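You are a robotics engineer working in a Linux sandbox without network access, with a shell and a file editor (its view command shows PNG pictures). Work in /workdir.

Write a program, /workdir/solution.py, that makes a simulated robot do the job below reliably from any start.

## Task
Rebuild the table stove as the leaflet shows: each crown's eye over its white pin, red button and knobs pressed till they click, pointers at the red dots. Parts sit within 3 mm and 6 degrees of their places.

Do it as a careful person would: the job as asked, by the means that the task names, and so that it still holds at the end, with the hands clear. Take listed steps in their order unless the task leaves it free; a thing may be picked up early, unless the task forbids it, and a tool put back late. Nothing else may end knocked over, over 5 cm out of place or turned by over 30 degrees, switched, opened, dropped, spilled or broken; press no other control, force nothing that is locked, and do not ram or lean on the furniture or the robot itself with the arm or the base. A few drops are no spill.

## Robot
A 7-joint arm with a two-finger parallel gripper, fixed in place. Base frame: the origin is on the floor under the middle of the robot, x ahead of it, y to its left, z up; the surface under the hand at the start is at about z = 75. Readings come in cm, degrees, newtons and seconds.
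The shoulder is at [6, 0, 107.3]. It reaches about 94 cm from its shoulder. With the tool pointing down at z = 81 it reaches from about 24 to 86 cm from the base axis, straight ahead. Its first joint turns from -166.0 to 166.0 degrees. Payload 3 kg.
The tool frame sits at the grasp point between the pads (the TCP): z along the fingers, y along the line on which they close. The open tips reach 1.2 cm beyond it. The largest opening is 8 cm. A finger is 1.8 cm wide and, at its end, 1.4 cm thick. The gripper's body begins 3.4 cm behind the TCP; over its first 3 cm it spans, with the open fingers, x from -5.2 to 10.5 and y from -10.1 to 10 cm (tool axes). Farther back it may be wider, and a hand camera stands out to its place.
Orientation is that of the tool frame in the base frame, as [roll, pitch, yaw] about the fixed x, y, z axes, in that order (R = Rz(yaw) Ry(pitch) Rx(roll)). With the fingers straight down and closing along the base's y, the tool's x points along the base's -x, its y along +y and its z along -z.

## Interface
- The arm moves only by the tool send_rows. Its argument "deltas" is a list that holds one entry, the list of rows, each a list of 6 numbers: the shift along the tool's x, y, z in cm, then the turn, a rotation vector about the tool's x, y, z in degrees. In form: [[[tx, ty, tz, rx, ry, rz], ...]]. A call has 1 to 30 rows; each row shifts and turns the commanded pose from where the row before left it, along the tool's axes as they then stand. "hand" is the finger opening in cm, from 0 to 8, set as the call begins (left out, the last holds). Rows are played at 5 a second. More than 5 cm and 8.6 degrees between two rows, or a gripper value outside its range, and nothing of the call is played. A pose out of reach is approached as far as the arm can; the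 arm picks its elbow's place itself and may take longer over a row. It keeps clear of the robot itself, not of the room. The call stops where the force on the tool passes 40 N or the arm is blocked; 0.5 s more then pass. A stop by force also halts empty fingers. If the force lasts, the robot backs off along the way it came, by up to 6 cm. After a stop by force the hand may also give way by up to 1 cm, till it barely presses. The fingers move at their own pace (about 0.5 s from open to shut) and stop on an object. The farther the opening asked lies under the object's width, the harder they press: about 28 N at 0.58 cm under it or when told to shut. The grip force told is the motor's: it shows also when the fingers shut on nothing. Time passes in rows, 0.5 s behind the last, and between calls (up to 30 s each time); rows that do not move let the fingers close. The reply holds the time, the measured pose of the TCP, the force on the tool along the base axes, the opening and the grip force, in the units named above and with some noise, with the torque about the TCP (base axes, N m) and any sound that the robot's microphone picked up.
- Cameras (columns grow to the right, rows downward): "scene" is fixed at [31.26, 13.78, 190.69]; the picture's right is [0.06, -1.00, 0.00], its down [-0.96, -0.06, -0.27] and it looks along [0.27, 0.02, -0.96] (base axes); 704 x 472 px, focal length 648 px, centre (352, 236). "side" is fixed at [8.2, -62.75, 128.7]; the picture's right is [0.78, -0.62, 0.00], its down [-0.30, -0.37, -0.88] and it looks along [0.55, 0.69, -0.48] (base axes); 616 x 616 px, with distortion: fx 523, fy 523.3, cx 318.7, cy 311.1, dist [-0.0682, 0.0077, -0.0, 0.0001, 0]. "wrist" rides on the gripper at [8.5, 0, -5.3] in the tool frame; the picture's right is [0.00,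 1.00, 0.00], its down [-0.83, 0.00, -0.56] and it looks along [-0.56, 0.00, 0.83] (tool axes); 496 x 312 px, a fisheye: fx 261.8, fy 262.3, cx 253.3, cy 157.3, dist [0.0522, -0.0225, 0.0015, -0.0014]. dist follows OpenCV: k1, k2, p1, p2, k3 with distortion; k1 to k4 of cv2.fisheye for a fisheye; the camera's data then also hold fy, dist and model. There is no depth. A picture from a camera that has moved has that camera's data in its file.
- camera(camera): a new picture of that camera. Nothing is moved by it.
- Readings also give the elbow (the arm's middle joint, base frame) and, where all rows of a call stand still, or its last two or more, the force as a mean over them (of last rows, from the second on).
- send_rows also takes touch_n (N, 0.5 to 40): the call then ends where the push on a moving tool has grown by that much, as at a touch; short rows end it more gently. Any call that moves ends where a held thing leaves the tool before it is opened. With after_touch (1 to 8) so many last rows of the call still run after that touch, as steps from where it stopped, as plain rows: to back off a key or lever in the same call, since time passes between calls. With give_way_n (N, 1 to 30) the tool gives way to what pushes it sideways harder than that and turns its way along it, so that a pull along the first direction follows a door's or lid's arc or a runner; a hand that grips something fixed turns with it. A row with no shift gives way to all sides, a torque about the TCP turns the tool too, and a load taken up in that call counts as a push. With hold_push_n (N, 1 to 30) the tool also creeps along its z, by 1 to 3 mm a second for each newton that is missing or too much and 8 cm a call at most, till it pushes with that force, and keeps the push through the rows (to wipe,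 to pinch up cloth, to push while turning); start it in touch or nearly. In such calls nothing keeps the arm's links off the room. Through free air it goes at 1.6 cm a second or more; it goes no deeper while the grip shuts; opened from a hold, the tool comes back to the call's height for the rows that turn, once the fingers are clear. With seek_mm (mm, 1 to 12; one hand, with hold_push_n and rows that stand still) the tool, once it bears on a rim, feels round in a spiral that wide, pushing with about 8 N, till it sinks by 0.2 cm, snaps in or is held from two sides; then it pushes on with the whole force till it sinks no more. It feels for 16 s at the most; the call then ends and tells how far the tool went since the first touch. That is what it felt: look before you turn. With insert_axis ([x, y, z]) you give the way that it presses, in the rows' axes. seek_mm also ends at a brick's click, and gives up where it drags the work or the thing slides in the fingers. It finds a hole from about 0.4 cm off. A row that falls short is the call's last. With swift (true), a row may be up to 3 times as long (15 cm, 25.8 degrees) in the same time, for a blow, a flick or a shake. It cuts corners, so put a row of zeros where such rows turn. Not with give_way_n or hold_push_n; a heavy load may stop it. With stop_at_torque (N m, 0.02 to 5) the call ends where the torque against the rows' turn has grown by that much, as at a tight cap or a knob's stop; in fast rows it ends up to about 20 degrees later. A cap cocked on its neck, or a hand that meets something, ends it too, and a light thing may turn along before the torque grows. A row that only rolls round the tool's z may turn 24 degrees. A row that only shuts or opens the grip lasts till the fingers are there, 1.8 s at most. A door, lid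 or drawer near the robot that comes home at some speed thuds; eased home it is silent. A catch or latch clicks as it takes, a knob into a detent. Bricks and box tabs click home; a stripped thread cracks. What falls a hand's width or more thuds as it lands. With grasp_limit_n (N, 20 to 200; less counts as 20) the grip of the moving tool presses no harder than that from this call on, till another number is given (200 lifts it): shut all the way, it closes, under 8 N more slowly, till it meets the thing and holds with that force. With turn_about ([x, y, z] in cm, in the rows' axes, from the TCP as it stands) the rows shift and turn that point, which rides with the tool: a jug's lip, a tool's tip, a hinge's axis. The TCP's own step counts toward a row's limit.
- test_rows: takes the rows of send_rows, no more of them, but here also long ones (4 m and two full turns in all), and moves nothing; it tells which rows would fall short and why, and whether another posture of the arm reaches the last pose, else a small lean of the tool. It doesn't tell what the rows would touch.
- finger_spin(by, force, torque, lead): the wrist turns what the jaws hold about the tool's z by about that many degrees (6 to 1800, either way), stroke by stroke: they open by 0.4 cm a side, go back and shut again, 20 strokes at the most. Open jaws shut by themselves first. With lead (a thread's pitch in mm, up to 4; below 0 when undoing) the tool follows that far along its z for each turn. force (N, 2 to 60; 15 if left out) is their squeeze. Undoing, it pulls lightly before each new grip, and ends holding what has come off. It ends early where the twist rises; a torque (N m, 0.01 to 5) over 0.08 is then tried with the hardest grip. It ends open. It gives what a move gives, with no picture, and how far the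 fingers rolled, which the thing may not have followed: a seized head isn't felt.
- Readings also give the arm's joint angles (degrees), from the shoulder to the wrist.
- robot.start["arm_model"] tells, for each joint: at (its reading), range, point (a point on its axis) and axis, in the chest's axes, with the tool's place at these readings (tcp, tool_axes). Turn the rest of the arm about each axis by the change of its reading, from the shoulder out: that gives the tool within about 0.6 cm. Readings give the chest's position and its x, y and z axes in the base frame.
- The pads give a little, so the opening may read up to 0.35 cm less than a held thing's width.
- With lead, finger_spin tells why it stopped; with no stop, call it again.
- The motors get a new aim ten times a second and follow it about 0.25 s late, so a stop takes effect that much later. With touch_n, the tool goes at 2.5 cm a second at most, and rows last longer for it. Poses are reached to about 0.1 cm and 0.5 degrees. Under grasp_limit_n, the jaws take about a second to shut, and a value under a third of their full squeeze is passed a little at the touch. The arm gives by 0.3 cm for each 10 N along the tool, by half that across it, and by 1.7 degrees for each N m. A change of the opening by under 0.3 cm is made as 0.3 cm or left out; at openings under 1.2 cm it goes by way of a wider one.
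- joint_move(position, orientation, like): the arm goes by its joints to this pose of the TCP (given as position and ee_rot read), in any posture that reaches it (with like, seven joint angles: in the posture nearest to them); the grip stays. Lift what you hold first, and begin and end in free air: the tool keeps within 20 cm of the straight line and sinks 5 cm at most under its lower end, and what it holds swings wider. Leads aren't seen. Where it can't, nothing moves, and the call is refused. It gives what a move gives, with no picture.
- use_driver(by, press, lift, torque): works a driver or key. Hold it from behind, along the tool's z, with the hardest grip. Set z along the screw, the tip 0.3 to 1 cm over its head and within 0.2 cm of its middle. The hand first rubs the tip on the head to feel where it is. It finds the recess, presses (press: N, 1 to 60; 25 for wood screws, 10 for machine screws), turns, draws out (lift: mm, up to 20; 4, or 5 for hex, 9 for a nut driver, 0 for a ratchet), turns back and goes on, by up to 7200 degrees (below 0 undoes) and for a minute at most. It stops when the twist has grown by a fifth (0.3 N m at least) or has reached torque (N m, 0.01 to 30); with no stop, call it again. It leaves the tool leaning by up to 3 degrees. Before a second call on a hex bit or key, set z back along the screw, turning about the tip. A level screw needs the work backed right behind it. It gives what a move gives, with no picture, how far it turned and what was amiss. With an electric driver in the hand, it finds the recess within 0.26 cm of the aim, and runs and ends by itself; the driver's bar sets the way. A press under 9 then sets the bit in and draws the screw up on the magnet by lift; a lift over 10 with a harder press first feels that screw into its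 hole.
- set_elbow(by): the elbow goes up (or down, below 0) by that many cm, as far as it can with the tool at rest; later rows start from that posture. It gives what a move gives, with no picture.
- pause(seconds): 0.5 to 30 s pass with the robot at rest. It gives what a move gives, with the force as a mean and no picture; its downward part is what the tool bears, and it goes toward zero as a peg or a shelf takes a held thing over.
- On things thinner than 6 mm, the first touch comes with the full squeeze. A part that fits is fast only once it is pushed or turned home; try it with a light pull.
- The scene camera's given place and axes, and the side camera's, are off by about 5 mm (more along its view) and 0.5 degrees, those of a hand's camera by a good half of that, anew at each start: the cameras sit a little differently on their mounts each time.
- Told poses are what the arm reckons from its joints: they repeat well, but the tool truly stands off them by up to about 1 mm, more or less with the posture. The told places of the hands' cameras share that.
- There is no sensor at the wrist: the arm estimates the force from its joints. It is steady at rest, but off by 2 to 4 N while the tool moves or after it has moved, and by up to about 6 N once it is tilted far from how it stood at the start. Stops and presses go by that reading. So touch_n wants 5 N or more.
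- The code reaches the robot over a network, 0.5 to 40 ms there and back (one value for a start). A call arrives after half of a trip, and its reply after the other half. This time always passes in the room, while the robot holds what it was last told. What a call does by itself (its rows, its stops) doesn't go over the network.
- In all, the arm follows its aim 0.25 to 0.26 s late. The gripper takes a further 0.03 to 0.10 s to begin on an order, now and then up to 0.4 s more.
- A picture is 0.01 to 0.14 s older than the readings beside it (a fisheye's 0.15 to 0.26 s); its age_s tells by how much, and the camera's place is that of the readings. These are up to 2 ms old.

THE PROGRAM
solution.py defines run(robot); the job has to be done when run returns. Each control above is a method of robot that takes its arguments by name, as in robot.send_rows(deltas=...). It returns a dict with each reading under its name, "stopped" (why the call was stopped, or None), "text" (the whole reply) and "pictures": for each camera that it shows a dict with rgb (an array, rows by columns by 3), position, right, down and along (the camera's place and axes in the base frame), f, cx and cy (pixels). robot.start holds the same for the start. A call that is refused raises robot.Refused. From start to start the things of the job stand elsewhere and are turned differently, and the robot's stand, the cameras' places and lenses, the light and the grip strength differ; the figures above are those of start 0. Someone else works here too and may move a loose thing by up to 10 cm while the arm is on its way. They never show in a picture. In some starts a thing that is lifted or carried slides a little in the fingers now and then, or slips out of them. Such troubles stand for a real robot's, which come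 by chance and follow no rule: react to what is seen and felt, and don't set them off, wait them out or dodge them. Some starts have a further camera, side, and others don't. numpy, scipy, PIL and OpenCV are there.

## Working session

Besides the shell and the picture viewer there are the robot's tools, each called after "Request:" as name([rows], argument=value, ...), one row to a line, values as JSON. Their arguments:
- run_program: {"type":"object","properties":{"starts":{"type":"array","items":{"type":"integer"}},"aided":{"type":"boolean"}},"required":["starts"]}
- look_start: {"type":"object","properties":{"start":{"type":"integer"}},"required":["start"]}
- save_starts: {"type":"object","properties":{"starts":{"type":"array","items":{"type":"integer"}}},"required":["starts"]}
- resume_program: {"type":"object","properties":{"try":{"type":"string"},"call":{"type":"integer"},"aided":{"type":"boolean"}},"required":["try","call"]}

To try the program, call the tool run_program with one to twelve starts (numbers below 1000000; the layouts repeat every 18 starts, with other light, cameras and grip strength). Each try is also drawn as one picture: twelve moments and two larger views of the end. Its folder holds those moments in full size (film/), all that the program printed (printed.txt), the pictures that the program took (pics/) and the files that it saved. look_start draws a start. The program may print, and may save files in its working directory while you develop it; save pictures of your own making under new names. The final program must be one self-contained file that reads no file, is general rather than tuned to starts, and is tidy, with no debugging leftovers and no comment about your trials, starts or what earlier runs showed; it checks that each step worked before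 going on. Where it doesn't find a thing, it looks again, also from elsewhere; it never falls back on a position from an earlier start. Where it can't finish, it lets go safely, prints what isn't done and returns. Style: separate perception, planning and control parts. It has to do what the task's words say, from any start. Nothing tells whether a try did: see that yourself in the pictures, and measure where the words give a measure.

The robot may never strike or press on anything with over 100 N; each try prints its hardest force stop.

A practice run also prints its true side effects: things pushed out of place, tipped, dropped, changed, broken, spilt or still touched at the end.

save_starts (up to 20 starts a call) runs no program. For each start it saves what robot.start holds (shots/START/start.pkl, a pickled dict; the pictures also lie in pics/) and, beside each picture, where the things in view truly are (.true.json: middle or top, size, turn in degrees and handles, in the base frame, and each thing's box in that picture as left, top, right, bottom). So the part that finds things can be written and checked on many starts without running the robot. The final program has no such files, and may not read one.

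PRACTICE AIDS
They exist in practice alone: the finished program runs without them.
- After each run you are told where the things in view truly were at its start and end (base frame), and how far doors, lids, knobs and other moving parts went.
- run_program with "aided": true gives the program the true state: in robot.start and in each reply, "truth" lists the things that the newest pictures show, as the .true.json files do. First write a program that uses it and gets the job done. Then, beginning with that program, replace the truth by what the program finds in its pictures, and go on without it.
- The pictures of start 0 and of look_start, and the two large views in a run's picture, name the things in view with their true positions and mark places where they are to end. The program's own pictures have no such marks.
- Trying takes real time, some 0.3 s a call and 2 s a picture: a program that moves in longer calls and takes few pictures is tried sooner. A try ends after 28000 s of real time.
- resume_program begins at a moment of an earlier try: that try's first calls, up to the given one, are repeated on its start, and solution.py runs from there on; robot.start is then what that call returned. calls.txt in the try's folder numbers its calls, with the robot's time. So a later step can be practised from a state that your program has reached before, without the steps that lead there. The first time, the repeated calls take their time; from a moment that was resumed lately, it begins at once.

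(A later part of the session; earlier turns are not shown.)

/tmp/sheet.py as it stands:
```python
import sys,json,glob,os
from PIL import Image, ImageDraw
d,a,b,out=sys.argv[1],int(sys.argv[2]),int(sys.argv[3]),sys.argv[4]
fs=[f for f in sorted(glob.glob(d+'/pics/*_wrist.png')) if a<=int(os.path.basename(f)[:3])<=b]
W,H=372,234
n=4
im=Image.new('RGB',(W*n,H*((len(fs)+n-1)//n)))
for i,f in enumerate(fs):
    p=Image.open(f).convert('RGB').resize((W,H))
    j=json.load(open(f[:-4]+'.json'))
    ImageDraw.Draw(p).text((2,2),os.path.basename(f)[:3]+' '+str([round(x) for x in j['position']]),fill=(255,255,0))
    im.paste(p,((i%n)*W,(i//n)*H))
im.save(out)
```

Request:
run_program(starts=[251,252,253,254,255,256,257,258,259,260,261,262])

```text
start 251: the program ran to its end; ended at 652 s after 465 calls; force stops 0; side effects: none; picture: runs/079_start251/film.png
truly, at the start (base frame, cm): cream table stove middle [62.7, 21.0, 80.0], turned -90.0 degrees; steel drip ring middle [56.5, 56.0, 76.9], turned -90.0 degrees; large brass crown middle [77.4, 44.4, 77.2], turned -115.0 degrees; large black burner lid middle [68.2, 44.6, 76.9], turned -90.0 degrees; round pan support middle [73.5, 56.2, 78.5], turned -100.0 degrees; steel drip ring middle [53.2, -23.3, 76.7], turned 41.0 degrees; small brass crown middle [77.4, -2.3, 77.2], turned -65.0 degrees; small black burner lid middle [68.2, -2.6, 76.9], turned -90.0 degrees; round pan support middle [75.0, -21.6, 78.0], turned 35.0 degrees; black stove knob middle [60.5, 44.6, 77.4], turned -60.0 degrees; black stove knob middle [60.5, -2.6, 77.4], turned -120.0 degrees; red spark button middle [45.9, -11.8, 75.9], turned -49.0 degrees; grey stove board middle [65.7, 21.0, 75.6], turned -90.0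 degrees
truly, at the end (base frame, cm): cream table stove middle [62.7, 21.0, 80.0], turned -90.0 degrees; steel drip ring middle [65.0, 29.8, 82.4], turned -148.0 degrees; large brass crown middle [65.6, 29.8, 83.2], turned -90.0 degrees; large black burner lid middle [65.0, 29.9, 84.3], turned -5.0 degrees; round pan support middle [65.2, 29.8, 84.0], turned 0.0 degrees; steel drip ring middle [65.1, 12.2, 82.4], turned -18.0 degrees; small brass crown middle [65.6, 12.3, 83.2], turned -90.0 degrees; small black burner lid middle [65.0, 12.4, 84.3], turned 126.0 degrees; round pan support middle [65.1, 12.2, 84.0], turned -90.0 degrees; black stove knob middle [53.4, 29.8, 83.0], turned -90.0 degrees; black stove knob middle [53.4, 12.2, 83.0], turned -91.0 degrees; red spark button middle [53.4, 21.0, 82.6], turned -31.0 degrees
The stove is rebuilt.

start 252: the program ran to its end; ended at 1564 s after 697 calls; force stops 0; side effects: none; picture: runs/079_start252/film.png
truly, at the start (base frame, cm): cream table stove middle [58.4, 20.5, 79.4], turned 176.0 degrees; steel drip ring middle [56.5, 56.0, 76.9], turned -90.0 degrees; large brass crown middle [77.4, 44.4, 77.2], turned -115.0 degrees; large black burner lid middle [68.2, 44.6, 76.9], turned -90.0 degrees; round pan support middle [73.5, 56.2, 78.5], turned -100.0 degrees; steel drip ring middle [47.6, -18.1, 76.7], turned -56.0 degrees; small brass crown middle [79.1, -5.6, 77.2], turned -124.0 degrees; small black burner lid middle [64.7, 0.9, 76.9], turned -163.0 degrees; round pan support middle [68.8, -22.4, 78.0], turned 57.0 degrees; black stove knob middle [60.5, 44.6, 77.4], turned -60.0 degrees; black stove knob middle [54.5, -4.4, 77.4], turned 69.0 degrees; red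 spark button middle [44.2, -4.5, 75.9], turned -118.0 degrees; grey stove board middle [65.7, 21.0, 75.6], turned -90.0 degrees
truly, at the end (base frame, cm): cream table stove middle [58.4, 20.5, 79.4], turned 176.0 degrees; steel drip ring middle [66.8, 17.3, 82.2], turned 53.0 degrees; large brass crown middle [66.8, 16.9, 83.0], turned 176.0 degrees; large black burner lid middle [66.8, 17.3, 84.1], turned -7.0 degrees; round pan support middle [67.1, 33.1, 81.6], turned -96.0 degrees; steel drip ring middle [49.3, 18.8, 81.5], turned -79.0 degrees; small brass crown middle [49.2, 18.3, 82.3], turned 176.0 degrees; small black burner lid middle [49.2, 18.9, 83.4], turned -42.0 degrees; round pan support middle [66.9, 17.5, 83.8], turned -94.0 degrees; black stove knob middle [60.5, 44.6, 77.4], turned -60.0 degrees; black stove knob middle [54.5, -4.4, 77.4], turned 69.0 degrees; red spark button middle [44.2, -4.5, 75.9], turned -118.0 degrees; grey stove board middle [65.7, 21.0, 75.6], turned -90.0 degrees
The large crown: the large crown slipped out of the fingers.
The right pan support: the right pan support slipped out of the fingers.
The right pan support: it is not to be seen.
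The right pan support: it is not to be seen.
The right pan support: it is not to be seen.
The right pan support: it is not to be seen.
The right pan support: it is not to be seen.
Stopped: too many attempts have failed.
Not done: the right pan support is not on its seat; the left knob is not on its seat; the right knob is not on its seat; the red button is not on its seat.

start 253: the program ran to its end; ended at 1148 s after 731 calls; force stops 0; side effects: none; picture: runs/079_start253/film.png
truly, at the start (base frame, cm): cream table stove middle [62.7, 21.0, 80.0], turned -90.0 degrees; steel drip ring middle [56.5, 56.0, 76.9], turned -90.0 degrees; large brass crown middle [77.4, 44.4, 77.2], turned -115.0 degrees; large black burner lid middle [68.2, 44.6, 76.9], turned -90.0 degrees; round pan support middle [73.5, 56.2, 78.5], turned -100.0 degrees; steel drip ring middle [54.5, -20.1, 76.9], turned 172.0 degrees; small brass crown middle [77.4, -2.3, 77.2], turned -65.0 degrees; small black burner lid middle [68.2, -2.6, 76.9], turned -90.0 degrees; round pan support middle [78.3, -17.0, 78.0], turned 7.0 degrees; black stove knob middle [60.5, 44.6, 77.4], turned -60.0 degrees; black stove knob middle [58.4, -10.0, 77.4], turned 101.0 degrees; red spark button middle [55.4, -5.6, 77.1], turned -168.0 degrees
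truly, at the end (base frame, cm): cream table stove middle [62.7, 21.0, 80.0], turned -90.0 degrees; steel drip ring middle [65.1, 29.9, 82.4], turned -168.0 degrees; large brass crown middle [65.7, 29.8, 83.2], turned -90.0 degrees; large black burner lid middle [65.2, 29.8, 84.3], turned -58.0 degrees; round pan support middle [65.2, 29.8, 84.0], turned 0.0 degrees; steel drip ring middle [65.1, 12.1, 82.4], turned 153.0 degrees; small brass crown middle [65.6, 12.2, 83.2], turned -90.0 degrees; small black burner lid middle [65.0, 12.2, 84.3], turned -156.0 degrees; round pan support middle [65.2, 12.3, 84.0], turned 0.0 degrees; black stove knob middle [53.4, 29.8, 83.0], turned -90.0 degrees; black stove knob middle [53.4, 12.2, 83.0], turned -90.0 degrees; red spark button middle [53.4, 21.0, 82.6], turned -117.0 degrees
The small crown: the fingers did not close on it.
The stove is rebuilt.

start 254: the program ran to its end; ended at 1236 s after 807 calls; force stops 0; side effects: none; picture: runs/079_start254/film.png
truly, at the start (base frame, cm): cream table stove middle [67.7, 16.0, 80.0], turned -90.0 degrees; steel drip ring middle [61.5, 51.0, 76.9], turned -90.0 degrees; large brass crown middle [82.4, 39.4, 77.2], turned -115.0 degrees; large black burner lid middle [73.2, 39.6, 76.9], turned -90.0 degrees; round pan support middle [78.5, 51.2, 78.5], turned -100.0 degrees; steel drip ring middle [52.5, -18.4, 76.7], turned 143.0 degrees; small brass crown middle [81.7, -9.8, 77.2], turned 61.0 degrees; small black burner lid middle [73.2, -7.6, 76.9], turned -90.0 degrees; round pan support middle [83.8, -24.5, 78.0], turned 14.0 degrees; black stove knob middle [65.5, 39.6, 77.4], turned -60.0 degrees; black stove knob middle [65.5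, -7.6, 77.4], turned -120.0 degrees; red spark button middle [63.9, -12.5, 77.1], turned 161.0 degrees
truly, at the end (base frame, cm): cream table stove middle [67.7, 16.0, 80.0], turned -90.0 degrees; steel drip ring middle [70.1, 24.8, 82.4], turned -161.0 degrees; large brass crown middle [70.6, 24.8, 83.2], turned -90.0 degrees; large black burner lid middle [70.1, 24.8, 84.3], turned -172.0 degrees; round pan support middle [70.1, 24.8, 84.0], turned 0.0 degrees; steel drip ring middle [70.1, 7.2, 82.4], turned 124.0 degrees; small brass crown middle [70.7, 7.2, 83.2], turned -90.0 degrees; small black burner lid middle [70.1, 7.2, 84.3], turned 107.0 degrees; round pan support middle [70.2, 7.2, 84.0], turned 0.0 degrees; black stove knob middle [58.4, 24.8, 83.0], turned -90.0 degrees; black stove knob middle [58.4, 7.2, 83.0], turned -90.0 degrees; red spark button middle [58.4, 16.0, 82.6], turned 67.0 degrees
The stove is rebuilt.

start 255: the program ran to its end; ended at 647 s after 454 calls; force stops 0; side effects: none; picture: runs/079_start255/film.png
truly, at the start (base frame, cm): cream table stove middle [43.6, 52.1, 80.0], turned -45.0 degrees; steel drip ring middle [14.5, 72.5, 76.9], turned -45.0 degrees; large brass crown middle [37.5, 79.0, 77.2], turned -70.0 degrees; large black burner lid middle [30.8, 72.7, 76.9], turned -45.0 degrees; round pan support middle [26.4, 84.6, 78.5], turned -55.0 degrees; steel drip ring middle [64.6, 22.0, 76.9], turned -48.0 degrees; small brass crown middle [70.5, 46.0, 77.2], turned -20.0 degrees; small black burner lid middle [64.2, 39.3, 76.9], turned -45.0 degrees; round pan support middle [76.2, 34.9, 78.5], turned -35.0 degrees; black stove knob middle [20.8, 60.0, 77.4], turned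 -1.0 degrees; black stove knob middle [58.8, 33.9, 77.4], turned -75.0 degrees; red spark button middle [52.8, 20.6, 75.9], turned -23.0 degrees
truly, at the end (base frame, cm): cream table stove middle [43.6, 52.1, 80.0], turned -45.0 degrees; steel drip ring middle [39.1, 60.0, 82.4], turned -117.0 degrees; large brass crown middle [39.5, 60.5, 83.2], turned -46.0 degrees; large black burner lid middle [39.1, 60.0, 84.3], turned 36.0 degrees; round pan support middle [39.1, 60.0, 84.0], turned 45.0 degrees; steel drip ring middle [51.6, 47.5, 82.4], turned -25.0 degrees; small brass crown middle [51.9, 48.0, 83.2], turned -45.0 degrees; small black burner lid middle [51.4, 47.7, 84.3], turned 173.0 degrees; round pan support middle [51.5, 47.5, 84.0], turned 135.0 degrees; black stove knob middle [30.8, 51.8, 83.0], turned -44.0 degrees; black stove knob middle [43.3, 39.3, 83.0], turned -44.0 degrees; red spark button middle [37.1, 45.5, 82.6], turned -37.0 degrees
The stove is rebuilt.

start 256: the program ran to its end; ended at 729 s after 489 calls; force stops 0; side effects: none; picture: runs/079_start256/film.png
truly, at the start (base frame, cm): cream table stove middle [63.5, 20.9, 79.4], turned 0.0 degrees; steel drip ring middle [61.5, 51.0, 76.9], turned -90.0 degrees; large brass crown middle [82.4, 39.4, 77.2], turned -115.0 degrees; large black burner lid middle [73.2, 39.6, 76.9], turned -90.0 degrees; round pan support middle [78.5, 51.2, 78.5], turned -100.0 degrees; steel drip ring middle [55.9, -26.2, 76.6], turned -34.0 degrees; small brass crown middle [82.4, -7.4, 77.2], turned -65.0 degrees; small black burner lid middle [73.2, -7.6, 76.9], turned -90.0 degrees; round pan support middle [73.7, -25.3, 78.0], turned 176.0 degrees;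 black stove knob middle [65.5, 39.6, 77.4], turned -60.0 degrees; black stove knob middle [61.5, -14.4, 77.4], turned -144.0 degrees; red spark button middle [53.2, -13.8, 75.9], turned 92.0 degrees
truly, at the end (base frame, cm): cream table stove middle [63.4, 20.9, 79.4], turned 0.0 degrees; steel drip ring middle [72.0, 23.4, 82.2], turned -172.0 degrees; large brass crown middle [54.5, 23.8, 82.3], turned 0.0 degrees; large black burner lid middle [54.6, 23.2, 83.4], turned -77.0 degrees; round pan support middle [72.1, 23.4, 83.8], turned 180.0 degrees; steel drip ring middle [54.5, 23.2, 81.5], turned 24.0 degrees; small brass crown middle [72.1, 23.9, 83.0], turned 0.0 degrees; small black burner lid middle [72.0, 23.3, 84.1], turned 51.0 degrees; round pan support middle [54.5, 23.2, 83.1], turned -180.0 degrees; black stove knob middle [72.2, 11.6, 82.7], turned 1.0 degrees; black stove knob middle [54.6, 11.6, 82.0], turned 0.0 degrees; red spark button middle [63.4, 11.6, 82.0], turned -176.0 degrees
The right knob: it is no longer where it was.
The stove is rebuilt.

start 257: the program ran to its end; ended at 722 s after 491 calls; force stops 0; side effects: none; picture: runs/079_start257/film.png
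truly, at the start (base frame, cm): cream table stove middle [62.7, 21.0, 80.0], turned -90.0 degrees; steel drip ring middle [56.5, 56.0, 76.9], turned -90.0 degrees; large brass crown middle [77.4, 44.4, 77.2], turned -115.0 degrees; large black burner lid middle [68.2, 44.6, 76.9], turned -90.0 degrees; round pan support middle [73.5, 56.2, 78.5], turned -100.0 degrees; steel drip ring middle [55.1, -23.9, 76.6], turned 118.0 degrees; small brass crown middle [77.4, -2.4, 77.2], turned -65.0 degrees; small black burner lid middle [68.2, -2.6, 76.9], turned -90.0 degrees; round pan support middle [75.5, -17.8, 78.5], turned -60.0 degrees; black stove knob middle [60.5, 44.6, 77.4], turned -60.0 degrees; black stove knob middle [56.3, -8.7, 77.4], turned 156.0 degrees; red spark button middle [45.3, -8.3, 75.9], turned -177.0 degrees
truly, at the end (base frame, cm): cream table stove middle [62.7, 21.0, 80.0], turned -90.0 degrees; steel drip ring middle [65.1, 29.9, 82.4], turned -162.0 degrees; large brass crown middle [65.7, 29.8, 83.2], turned -91.0 degrees; large black burner lid middle [65.2, 29.9, 84.3], turned -13.0 degrees; round pan support middle [65.1, 29.8, 84.0], turned 0.0 degrees; steel drip ring middle [65.1, 12.1, 82.4], turned 45.0 degrees; small brass crown middle [65.6, 12.2, 83.2], turned -90.0 degrees; small black burner lid middle [65.0, 12.2, 84.3], turned -163.0 degrees; round pan support middle [65.2, 12.2, 84.0], turned 180.0 degrees; black stove knob middle [53.4, 29.8, 83.0], turned -90.0 degrees; black stove knob middle [53.4, 12.2, 83.0], turned -90.0 degrees; red spark button middle [53.4, 21.0, 82.6], turned -168.0 degrees
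The left knob: it is no longer where it was.
The stove is rebuilt.

start 258: the program ran to its end; ended at 863 s after 581 calls; force stops 0; side effects: none; picture: runs/079_start258/film.png
truly, at the start (base frame, cm): cream table stove middle [57.5, 10.8, 80.0], turned 92.0 degrees; steel drip ring middle [56.5, 46.0, 76.9], turned -90.0 degrees; large brass crown middle [77.4, 34.4, 77.2], turned -115.0 degrees; large black burner lid middle [68.2, 34.6, 76.9], turned -90.0 degrees; round pan support middle [73.5, 46.2, 78.5], turned -100.0 degrees; steel drip ring middle [54.1, -29.1, 76.9], turned -57.0 degrees; small brass crown middle [78.5, -15.2, 77.2], turned -2.0 degrees; small black burner lid middle [68.2, -12.6, 76.9], turned -90.0 degrees; round pan support middle [74.5, -28.9, 78.0], turned 169.0 degrees; black stove knob middle [60.5, 34.6, 77.4], turned -60.0 degrees; black stove knob middle [60.6, -14.9, 77.4], turned -31.0 degrees; red spark button middle [44.0, -15.3, 75.9], turned 120.0 degrees; grey stove board middle [65.7, 11.0, 75.6], turned -90.0 degrees
truly, at the end (base frame, cm): cream table stove middle [57.5, 10.8, 80.0], turned 92.0 degrees; steel drip ring middle [54.9, 19.6, 82.4], turned 177.0 degrees; large brass crown middle [54.8, 1.9, 83.2], turned 91.0 degrees; large black burner lid middle [55.4, 2.0, 84.3], turned 157.0 degrees; round pan support middle [54.8, 19.5, 84.0], turned 2.0 degrees; steel drip ring middle [55.3, 1.9, 82.4], turned -5.0 degrees; small brass crown middle [54.4, 19.5, 83.2], turned 91.0 degrees; small black burner lid middle [55.0, 19.5, 84.3], turned -37.0 degrees; round pan support middle [55.4, 1.8, 84.0], turned 2.0 degrees; black stove knob middle [66.5, 19.8, 83.0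], turned 92.0 degrees; black stove knob middle [67.1, 2.3, 83.0], turned 92.0 degrees; red spark button middle [66.8, 11.1, 82.6], turned -170.0 degrees
The left drip ring: the left drip ring slipped out of the fingers.
The small crown: it is no longer where it was.
The right pan support: the right pan support slipped out of the fingers.
The stove is rebuilt.

start 259: the program ran to its end; ended at 1295 s after 834 calls; force stops 0; side effects: none; picture: runs/079_start259/film.png
truly, at the start (base frame, cm): cream table stove middle [55.6, 9.8, 79.5], turned -93.0 degrees; steel drip ring middle [56.5, 46.0, 76.9], turned -90.0 degrees; large brass crown middle [77.4, 34.4, 77.2], turned -115.0 degrees; large black burner lid middle [68.2, 34.6, 76.9], turned -90.0 degrees; round pan support middle [79.5, 50.6, 78.0], turned -122.0 degrees; steel drip ring middle [56.9, -25.7, 76.9], turned 89.0 degrees; small brass crown middle [77.4, -12.3, 77.2], turned -65.0 degrees; small black burner lid middle [68.2, -12.6, 76.9], turned -90.0 degrees; round pan support middle [75.3, -28.5, 78.0], turned -81.0 degrees; black stove knob middle [60.5, 34.6, 77.4], turned -60.0 degrees; black stove knob middle [49.7, -12.6, 77.4], turned 176.0 degrees; red spark button middle [47.5, -20.3, 75.9], turned 180.0 degrees; grey stove board middle [65.7, 11.0, 75.6], turned -90.0 degrees
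truly, at the end (base frame, cm): cream table stove middle [55.5, 9.8, 79.5], turned -93.0 degrees; steel drip ring middle [58.1, 18.5, 82.1], turned 169.0 degrees; large brass crown middle [58.6, 18.4, 83.0], turned -90.0 degrees; large black burner lid middle [58.0, 18.5, 84.0], turned -109.0 degrees; round pan support middle [58.1, 18.5, 83.7], turned 178.0 degrees; steel drip ring middle [57.4, 0.7, 82.1], turned 172.0 degrees; small brass crown middle [57.9, 0.9, 83.0], turned -92.0 degrees; small black burner lid middle [57.2, 0.9, 84.0], turned 34.0 degrees; round pan support middle [57.2, 0.9, 83.7], turned 178.0 degrees; black stove knob middle [46.5, 19.0, 81.9], turned -92.0 degrees; black stove knob middle [45.7, 1.4, 81.9], turned -92.0 degrees; red spark button middle [46.1, 10.2, 81.5], turned -170.0 degrees
The stove is rebuilt.

start 260: the program ran to its end; ended at 696 s after 473 calls; force stops 0; side effects: none; picture: runs/079_start260/film.png
truly, at the start (base frame, cm): cream table stove middle [67.7, 16.0, 80.0], turned -90.0 degrees; steel drip ring middle [61.5, 51.0, 76.9], turned -90.0 degrees; large brass crown middle [82.4, 39.4, 77.2], turned -115.0 degrees; large black burner lid middle [73.2, 39.6, 76.9], turned -90.0 degrees; round pan support middle [78.5, 51.2, 78.5], turned -100.0 degrees; steel drip ring middle [61.5, -19.0, 76.9], turned -90.0 degrees; small brass crown middle [81.2, -12.1, 77.2], turned -117.0 degrees; small black burner lid middle [73.2, -7.6, 76.9], turned -90.0 degrees; round pan support middle [81.1, -28.0, 78.0], turned -71.0 degrees; black stove knob middle [65.5, 39.6, 77.4], turned -60.0 degrees; black stove knob middle [65.5, -7.6, 77.4], turned -120.0 degrees; red spark button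 middle [53.0, -17.9, 75.9], turned -24.0 degrees
truly, at the end (base frame, cm): cream table stove middle [67.7, 16.0, 80.0], turned -90.0 degrees; steel drip ring middle [70.1, 24.7, 82.4], turned -160.0 degrees; large brass crown middle [70.7, 24.8, 83.2], turned -90.0 degrees; large black burner lid middle [70.2, 24.8, 84.3], turned -55.0 degrees; round pan support middle [70.1, 24.8, 84.0], turned 0.0 degrees; steel drip ring middle [70.1, 7.2, 82.4], turned -69.0 degrees; small brass crown middle [70.7, 7.2, 83.2], turned -90.0 degrees; small black burner lid middle [70.3, 7.2, 84.3], turned -5.0 degrees; round pan support middle [70.0, 7.2, 84.0], turned 90.0 degrees; black stove knob middle [58.4, 24.8, 83.0], turned -90.0 degrees; black stove knob middle [58.4, 7.2, 83.0], turned -91.0 degrees; red spark button middle [58.4, 16.0, 82.6], turned -20.0 degrees
The stove is rebuilt.

start 261: the program ran to its end; ended at 732 s after 499 calls; force stops 0; side effects: none; picture: runs/079_start261/film.png
truly, at the start (base frame, cm): cream table stove middle [62.7, 21.0, 80.0], turned -90.0 degrees; steel drip ring middle [56.5, 56.0, 76.9], turned -90.0 degrees; large brass crown middle [77.4, 44.4, 77.2], turned -115.0 degrees; large black burner lid middle [68.2, 44.6, 76.9], turned -90.0 degrees; round pan support middle [73.5, 56.2, 78.5], turned -100.0 degrees; steel drip ring middle [49.7, -15.5, 76.9], turned 30.0 degrees; small brass crown middle [77.4, -2.4, 77.2], turned -65.0 degrees; small black burner lid middle [68.2, -2.6, 76.9], turned -90.0 degrees; round pan support middle [70.9, -15.9, 78.5], turned 102.0 degrees; black stove knob middle [60.5, 44.6, 77.4], turned -60.0 degrees; black stove knob middle [60.5, -2.6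, 77.4], turned -120.0 degrees; red spark button middle [55.1, -4.6, 77.1], turned 43.0 degrees
truly, at the end (base frame, cm): cream table stove middle [62.7, 21.0, 80.0], turned -90.0 degrees; steel drip ring middle [65.1, 29.9, 82.4], turned -169.0 degrees; large brass crown middle [65.6, 29.8, 83.2], turned -90.0 degrees; large black burner lid middle [65.0, 29.8, 84.3], turned 104.0 degrees; round pan support middle [65.1, 29.8, 84.0], turned 0.0 degrees; steel drip ring middle [65.1, 12.1, 82.4], turned 47.0 degrees; small brass crown middle [65.7, 12.2, 83.2], turned -90.0 degrees; small black burner lid middle [65.1, 12.2, 84.3], turned 5.0 degrees; round pan support middle [65.2, 12.1, 84.0], turned 0.0 degrees; black stove knob middle [53.4, 29.8, 83.0], turned -90.0 degrees; black stove knob middle [53.4, 12.2, 83.0], turned -91.0 degrees; red spark button middle [53.4, 21.0, 82.6], turned 109.0 degrees
The stove is rebuilt.

start 262: the program ran to its end; ended at 723 s after 483 calls; force stops 0; side effects: none; picture: runs/079_start262/film.png
truly, at the start (base frame, cm): cream table stove middle [67.7, 16.0, 80.0], turned -90.0 degrees; steel drip ring middle [61.5, 51.0, 76.9], turned -90.0 degrees; large brass crown middle [82.4, 39.4, 77.2], turned -115.0 degrees; large black burner lid middle [73.2, 39.6, 76.9], turned -90.0 degrees; round pan support middle [78.5, 51.2, 78.5], turned -100.0 degrees; steel drip ring middle [53.2, -19.0, 76.8], turned 95.0 degrees; small brass crown middle [83.6, -11.0, 77.2], turned 63.0 degrees; small black burner lid middle [75.7, -9.8, 76.9], turned 15.0 degrees; round pan support middle [77.0, -27.5, 78.0], turned 101.0 degrees; black stove knob middle [65.5, 39.6, 77.4], turned -60.0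 degrees; black stove knob middle [64.4, -12.0, 77.4], turned -47.0 degrees; red spark button middle [48.8, -8.1, 75.9], turned 102.0 degrees
truly, at the end (base frame, cm): cream table stove middle [67.7, 16.0, 80.0], turned -90.0 degrees; steel drip ring middle [70.0, 24.9, 82.4], turned -160.0 degrees; large brass crown middle [70.6, 24.8, 83.2], turned -88.0 degrees; large black burner lid middle [70.1, 24.9, 84.3], turned 135.0 degrees; round pan support middle [70.1, 24.8, 84.0], turned 0.0 degrees; steel drip ring middle [69.9, 7.1, 82.7], turned 55.0 degrees; small brass crown middle [70.7, 7.2, 83.2], turned -89.0 degrees; small black burner lid middle [70.2, 7.1, 84.3], turned 112.0 degrees; round pan support middle [70.1, 7.2, 84.0], turned -90.0 degrees; black stove knob middle [58.4, 24.8, 83.0], turned -90.0 degrees; black stove knob middle [58.4, 7.2, 83.0], turned -89.0 degrees; red spark button middle [58.4, 16.0, 82.6], turned 101.0 degrees
The stove is rebuilt.
```

```bash
cd /workdir; ls runs/079_start262/pics | grep png | tr '\n' ' ' | cut -c1-900; echo; ls runs/079_start262/pics | grep png | tail -5; python3 /tmp/sheet.py runs/079_start262 70 135 /tmp/s262.png; ls runs/079_start252/pics | grep png | tr '\n' ' ' | tail -c 1700; grep -n "def find_near" -A36 src/d_perception.py; grep -n "ON_SEAT" src/*.py
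```

```text
000_scene.png 000_side.png 000_wrist.png 004_wrist.png 008_wrist.png 011_wrist.png 016_wrist.png 020_wrist.png 024_wrist.png 028_scene.png 033_wrist.png 039_wrist.png 045_wrist.png 053_wrist.png 059_wrist.png 064_wrist.png 076_wrist.png 081_wrist.png 084_wrist.png 090_wrist.png 097_wrist.png 103_wrist.png 108_wrist.png 119_wrist.png 124_wrist.png 127_wrist.png 133_wrist.png 154_wrist.png 157_wrist.png 163_wrist.png 170_wrist.png 175_wrist.png 179_wrist.png 190_wrist.png 193_wrist.png 197_wrist.png 202_wrist.png 210_wrist.png 213_wrist.png 216_wrist.png 226_wrist.png 229_wrist.png 232_wrist.png 238_wrist.png 244_wrist.png 249_wrist.png 252_wrist.png 262_wrist.png 266_wrist.png 269_wrist.png 274_wrist.png 282_wrist.png 285_wrist.png 289_wrist.png 300_wrist.png 303_wrist.png 306_wrist.png 311_wrist.png 318_wrist.png 324_wrist.png 328_wrist.png 337_wrist.png 340_wrist.png 343_wrist.png 349_w

505_wrist.png
518_wrist.png
522_wrist.png
525_wrist.png
528_wrist.png
t.png 347_wrist.png 350_wrist.png 356_wrist.png 363_wrist.png 371_wrist.png 374_wrist.png 376_scene.png 379_scene.png 382_wrist.png 385_wrist.png 388_wrist.png 392_wrist.png 395_wrist.png 398_wrist.png 401_wrist.png 404_wrist.png 408_wrist.png 411_wrist.png 414_wrist.png 417_wrist.png 422_wrist.png 426_wrist.png 429_wrist.png 433_wrist.png 436_wrist.png 439_wrist.png 442_wrist.png 445_wrist.png 449_wrist.png 452_wrist.png 455_wrist.png 458_scene.png 460_scene.png 465_wrist.png 469_wrist.png 472_wrist.png 476_wrist.png 479_wrist.png 482_wrist.png 485_wrist.png 488_wrist.png 491_wrist.png 495_wrist.png 499_wrist.png 502_wrist.png 505_wrist.png 508_wrist.png 511_wrist.png 515_wrist.png 518_wrist.png 522_wrist.png 526_wrist.png 529_wrist.png 533_wrist.png 536_wrist.png 539_wrist.png 542_wrist.png 546_scene.png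 548_scene.png 551_wrist.png 554_wrist.png 557_wrist.png 560_wrist.png 563_wrist.png 566_wrist.png 570_wrist.png 573_wrist.png 576_wrist.png 579_wrist.png 582_wrist.png 585_wrist.png 589_wrist.png 595_wrist.png 599_wrist.png 602_wrist.png 605_wrist.png 608_wrist.png 611_scene.png 614_scene.png 619_wrist.png 623_wrist.png 626_wrist.png 629_wrist.png 632_wrist.png 635_wrist.png 639_wrist.png 642_wrist.png 645_wrist.png 648_wrist.png 651_wrist.png 654_wrist.png 657_wrist.png 660_wrist.png 665_wrist.png 669_wrist.png 672_wrist.png 675_wrist.png 679_wrist.png 682_wrist.png 685_wrist.png 688_wrist.png 692_wrist.png 695_wrist.png 698_scene.png 700_scene.png 703_wrist.png 706_wrist.png 709_wrist.png 712_wrist.png 715_wrist.png 718_wrist.png 721_wrist.png 724_wrist.png 728_wrist.png 731_wrist.png 735_wrist.png 740_wrist.png 744_wrist.png 747_wrist.png 750_wrist.png 753_wrist.png 471:def find_near(part, point, views, workplace):
472-    """Fit a loose part to close views of a point: flat on the ground if they allow it, else as it lies."""
473-    kind, slack = part.kind, leeway(1, 1, 0.5, 4, 4, 8)
474-    seat, pile = workplace.stove @ part.seat, workplace.pile_height(point, kind.radius)
475-
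476-    def credit(T):
477-        return colouring(kind, T, views) * workplace.admits(kind, T)
478-
479-    def weighed(found):
480-        return found._replace(score=found.score * credit(found.pose))
481-
482-    def also_on_top(guesses):
483-        return guesses + [shift(z=pile) @ T for T in guesses if pile > 0.5]
484-
485-    guesses = also_on_top(standing_guesses(kind, point, workplace.ground))
486-    fits = [identify(kind, guesses + ([] if part.pose is None else [part.pose]), views, credit, 2.0, slack)]
487-    if np.linalg.norm((seat[:3, 3] - point)[:2]) < 5:
488-        fits.append(weighed(fit_turn(kind, seat, views, ON_SEAT, pose(kind.middle))))
489-    found = by_score(fits)[0]
490-    flat = fit(kind.model, workplace.flat_on_ground(found.pose), views, leeway(0.5, 0.5, 0.05, 0.2, 0.2, 4))
491-    lies_flat = weighed(flat).score > 0.92 * found.score
492-    if lies_flat:
493-        found = found._replace(pose=flat.pose)
494-    if kind is SUPPORT and found.score < CONVINCING:
495-        found = by_score([found, weighed(find_slipped_support(guesses, views, slack))])[0]
496-    if found.score < CONVINCING or kind is BUTTON or not (lies_flat or kind.wide):
497-        guesses = also_on_top(tumbled_guesses(kind, point, workplace.ground))
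498-        tumbled = identify(kind, guesses, views, credit, 3.5, slack, 8, 2)
499-        if tumbled.score > max(found.score + 0.05, CREDIBLE):
500-            found = tumbled
501-    if kind is BUTTON and hole_seen(found.pose, views) < 0:
502-        found = weighed(fit(kind.model, found.pose @ BUTTON_TOP @ turn("x", 180), views, slack, pose(kind.middle)))
503-    if wrong_side_up(kind, found.pose, views):
504-        found = found._replace(pose=fit(kind.model, found.pose @ LID_FLIP, views, slack, pose(kind.middle)).pose)
505-    return found if kind.marks else found._replace(pose=levelled(found.pose))
506-
507-
src/d_perception.py:7:ON_SEAT = leeway(0.3, 0.3, 0.15, 2, 2, 4)
src/d_perception.py:488:        fits.append(weighed(fit_turn(kind, seat, views, ON_SEAT, pose(kind.middle))))
src/g_task.py:397:        found = fit_turn(kind, self.place.stove @ part.seat, views, ON_SEAT, pose(kind.middle), 0.15)
```

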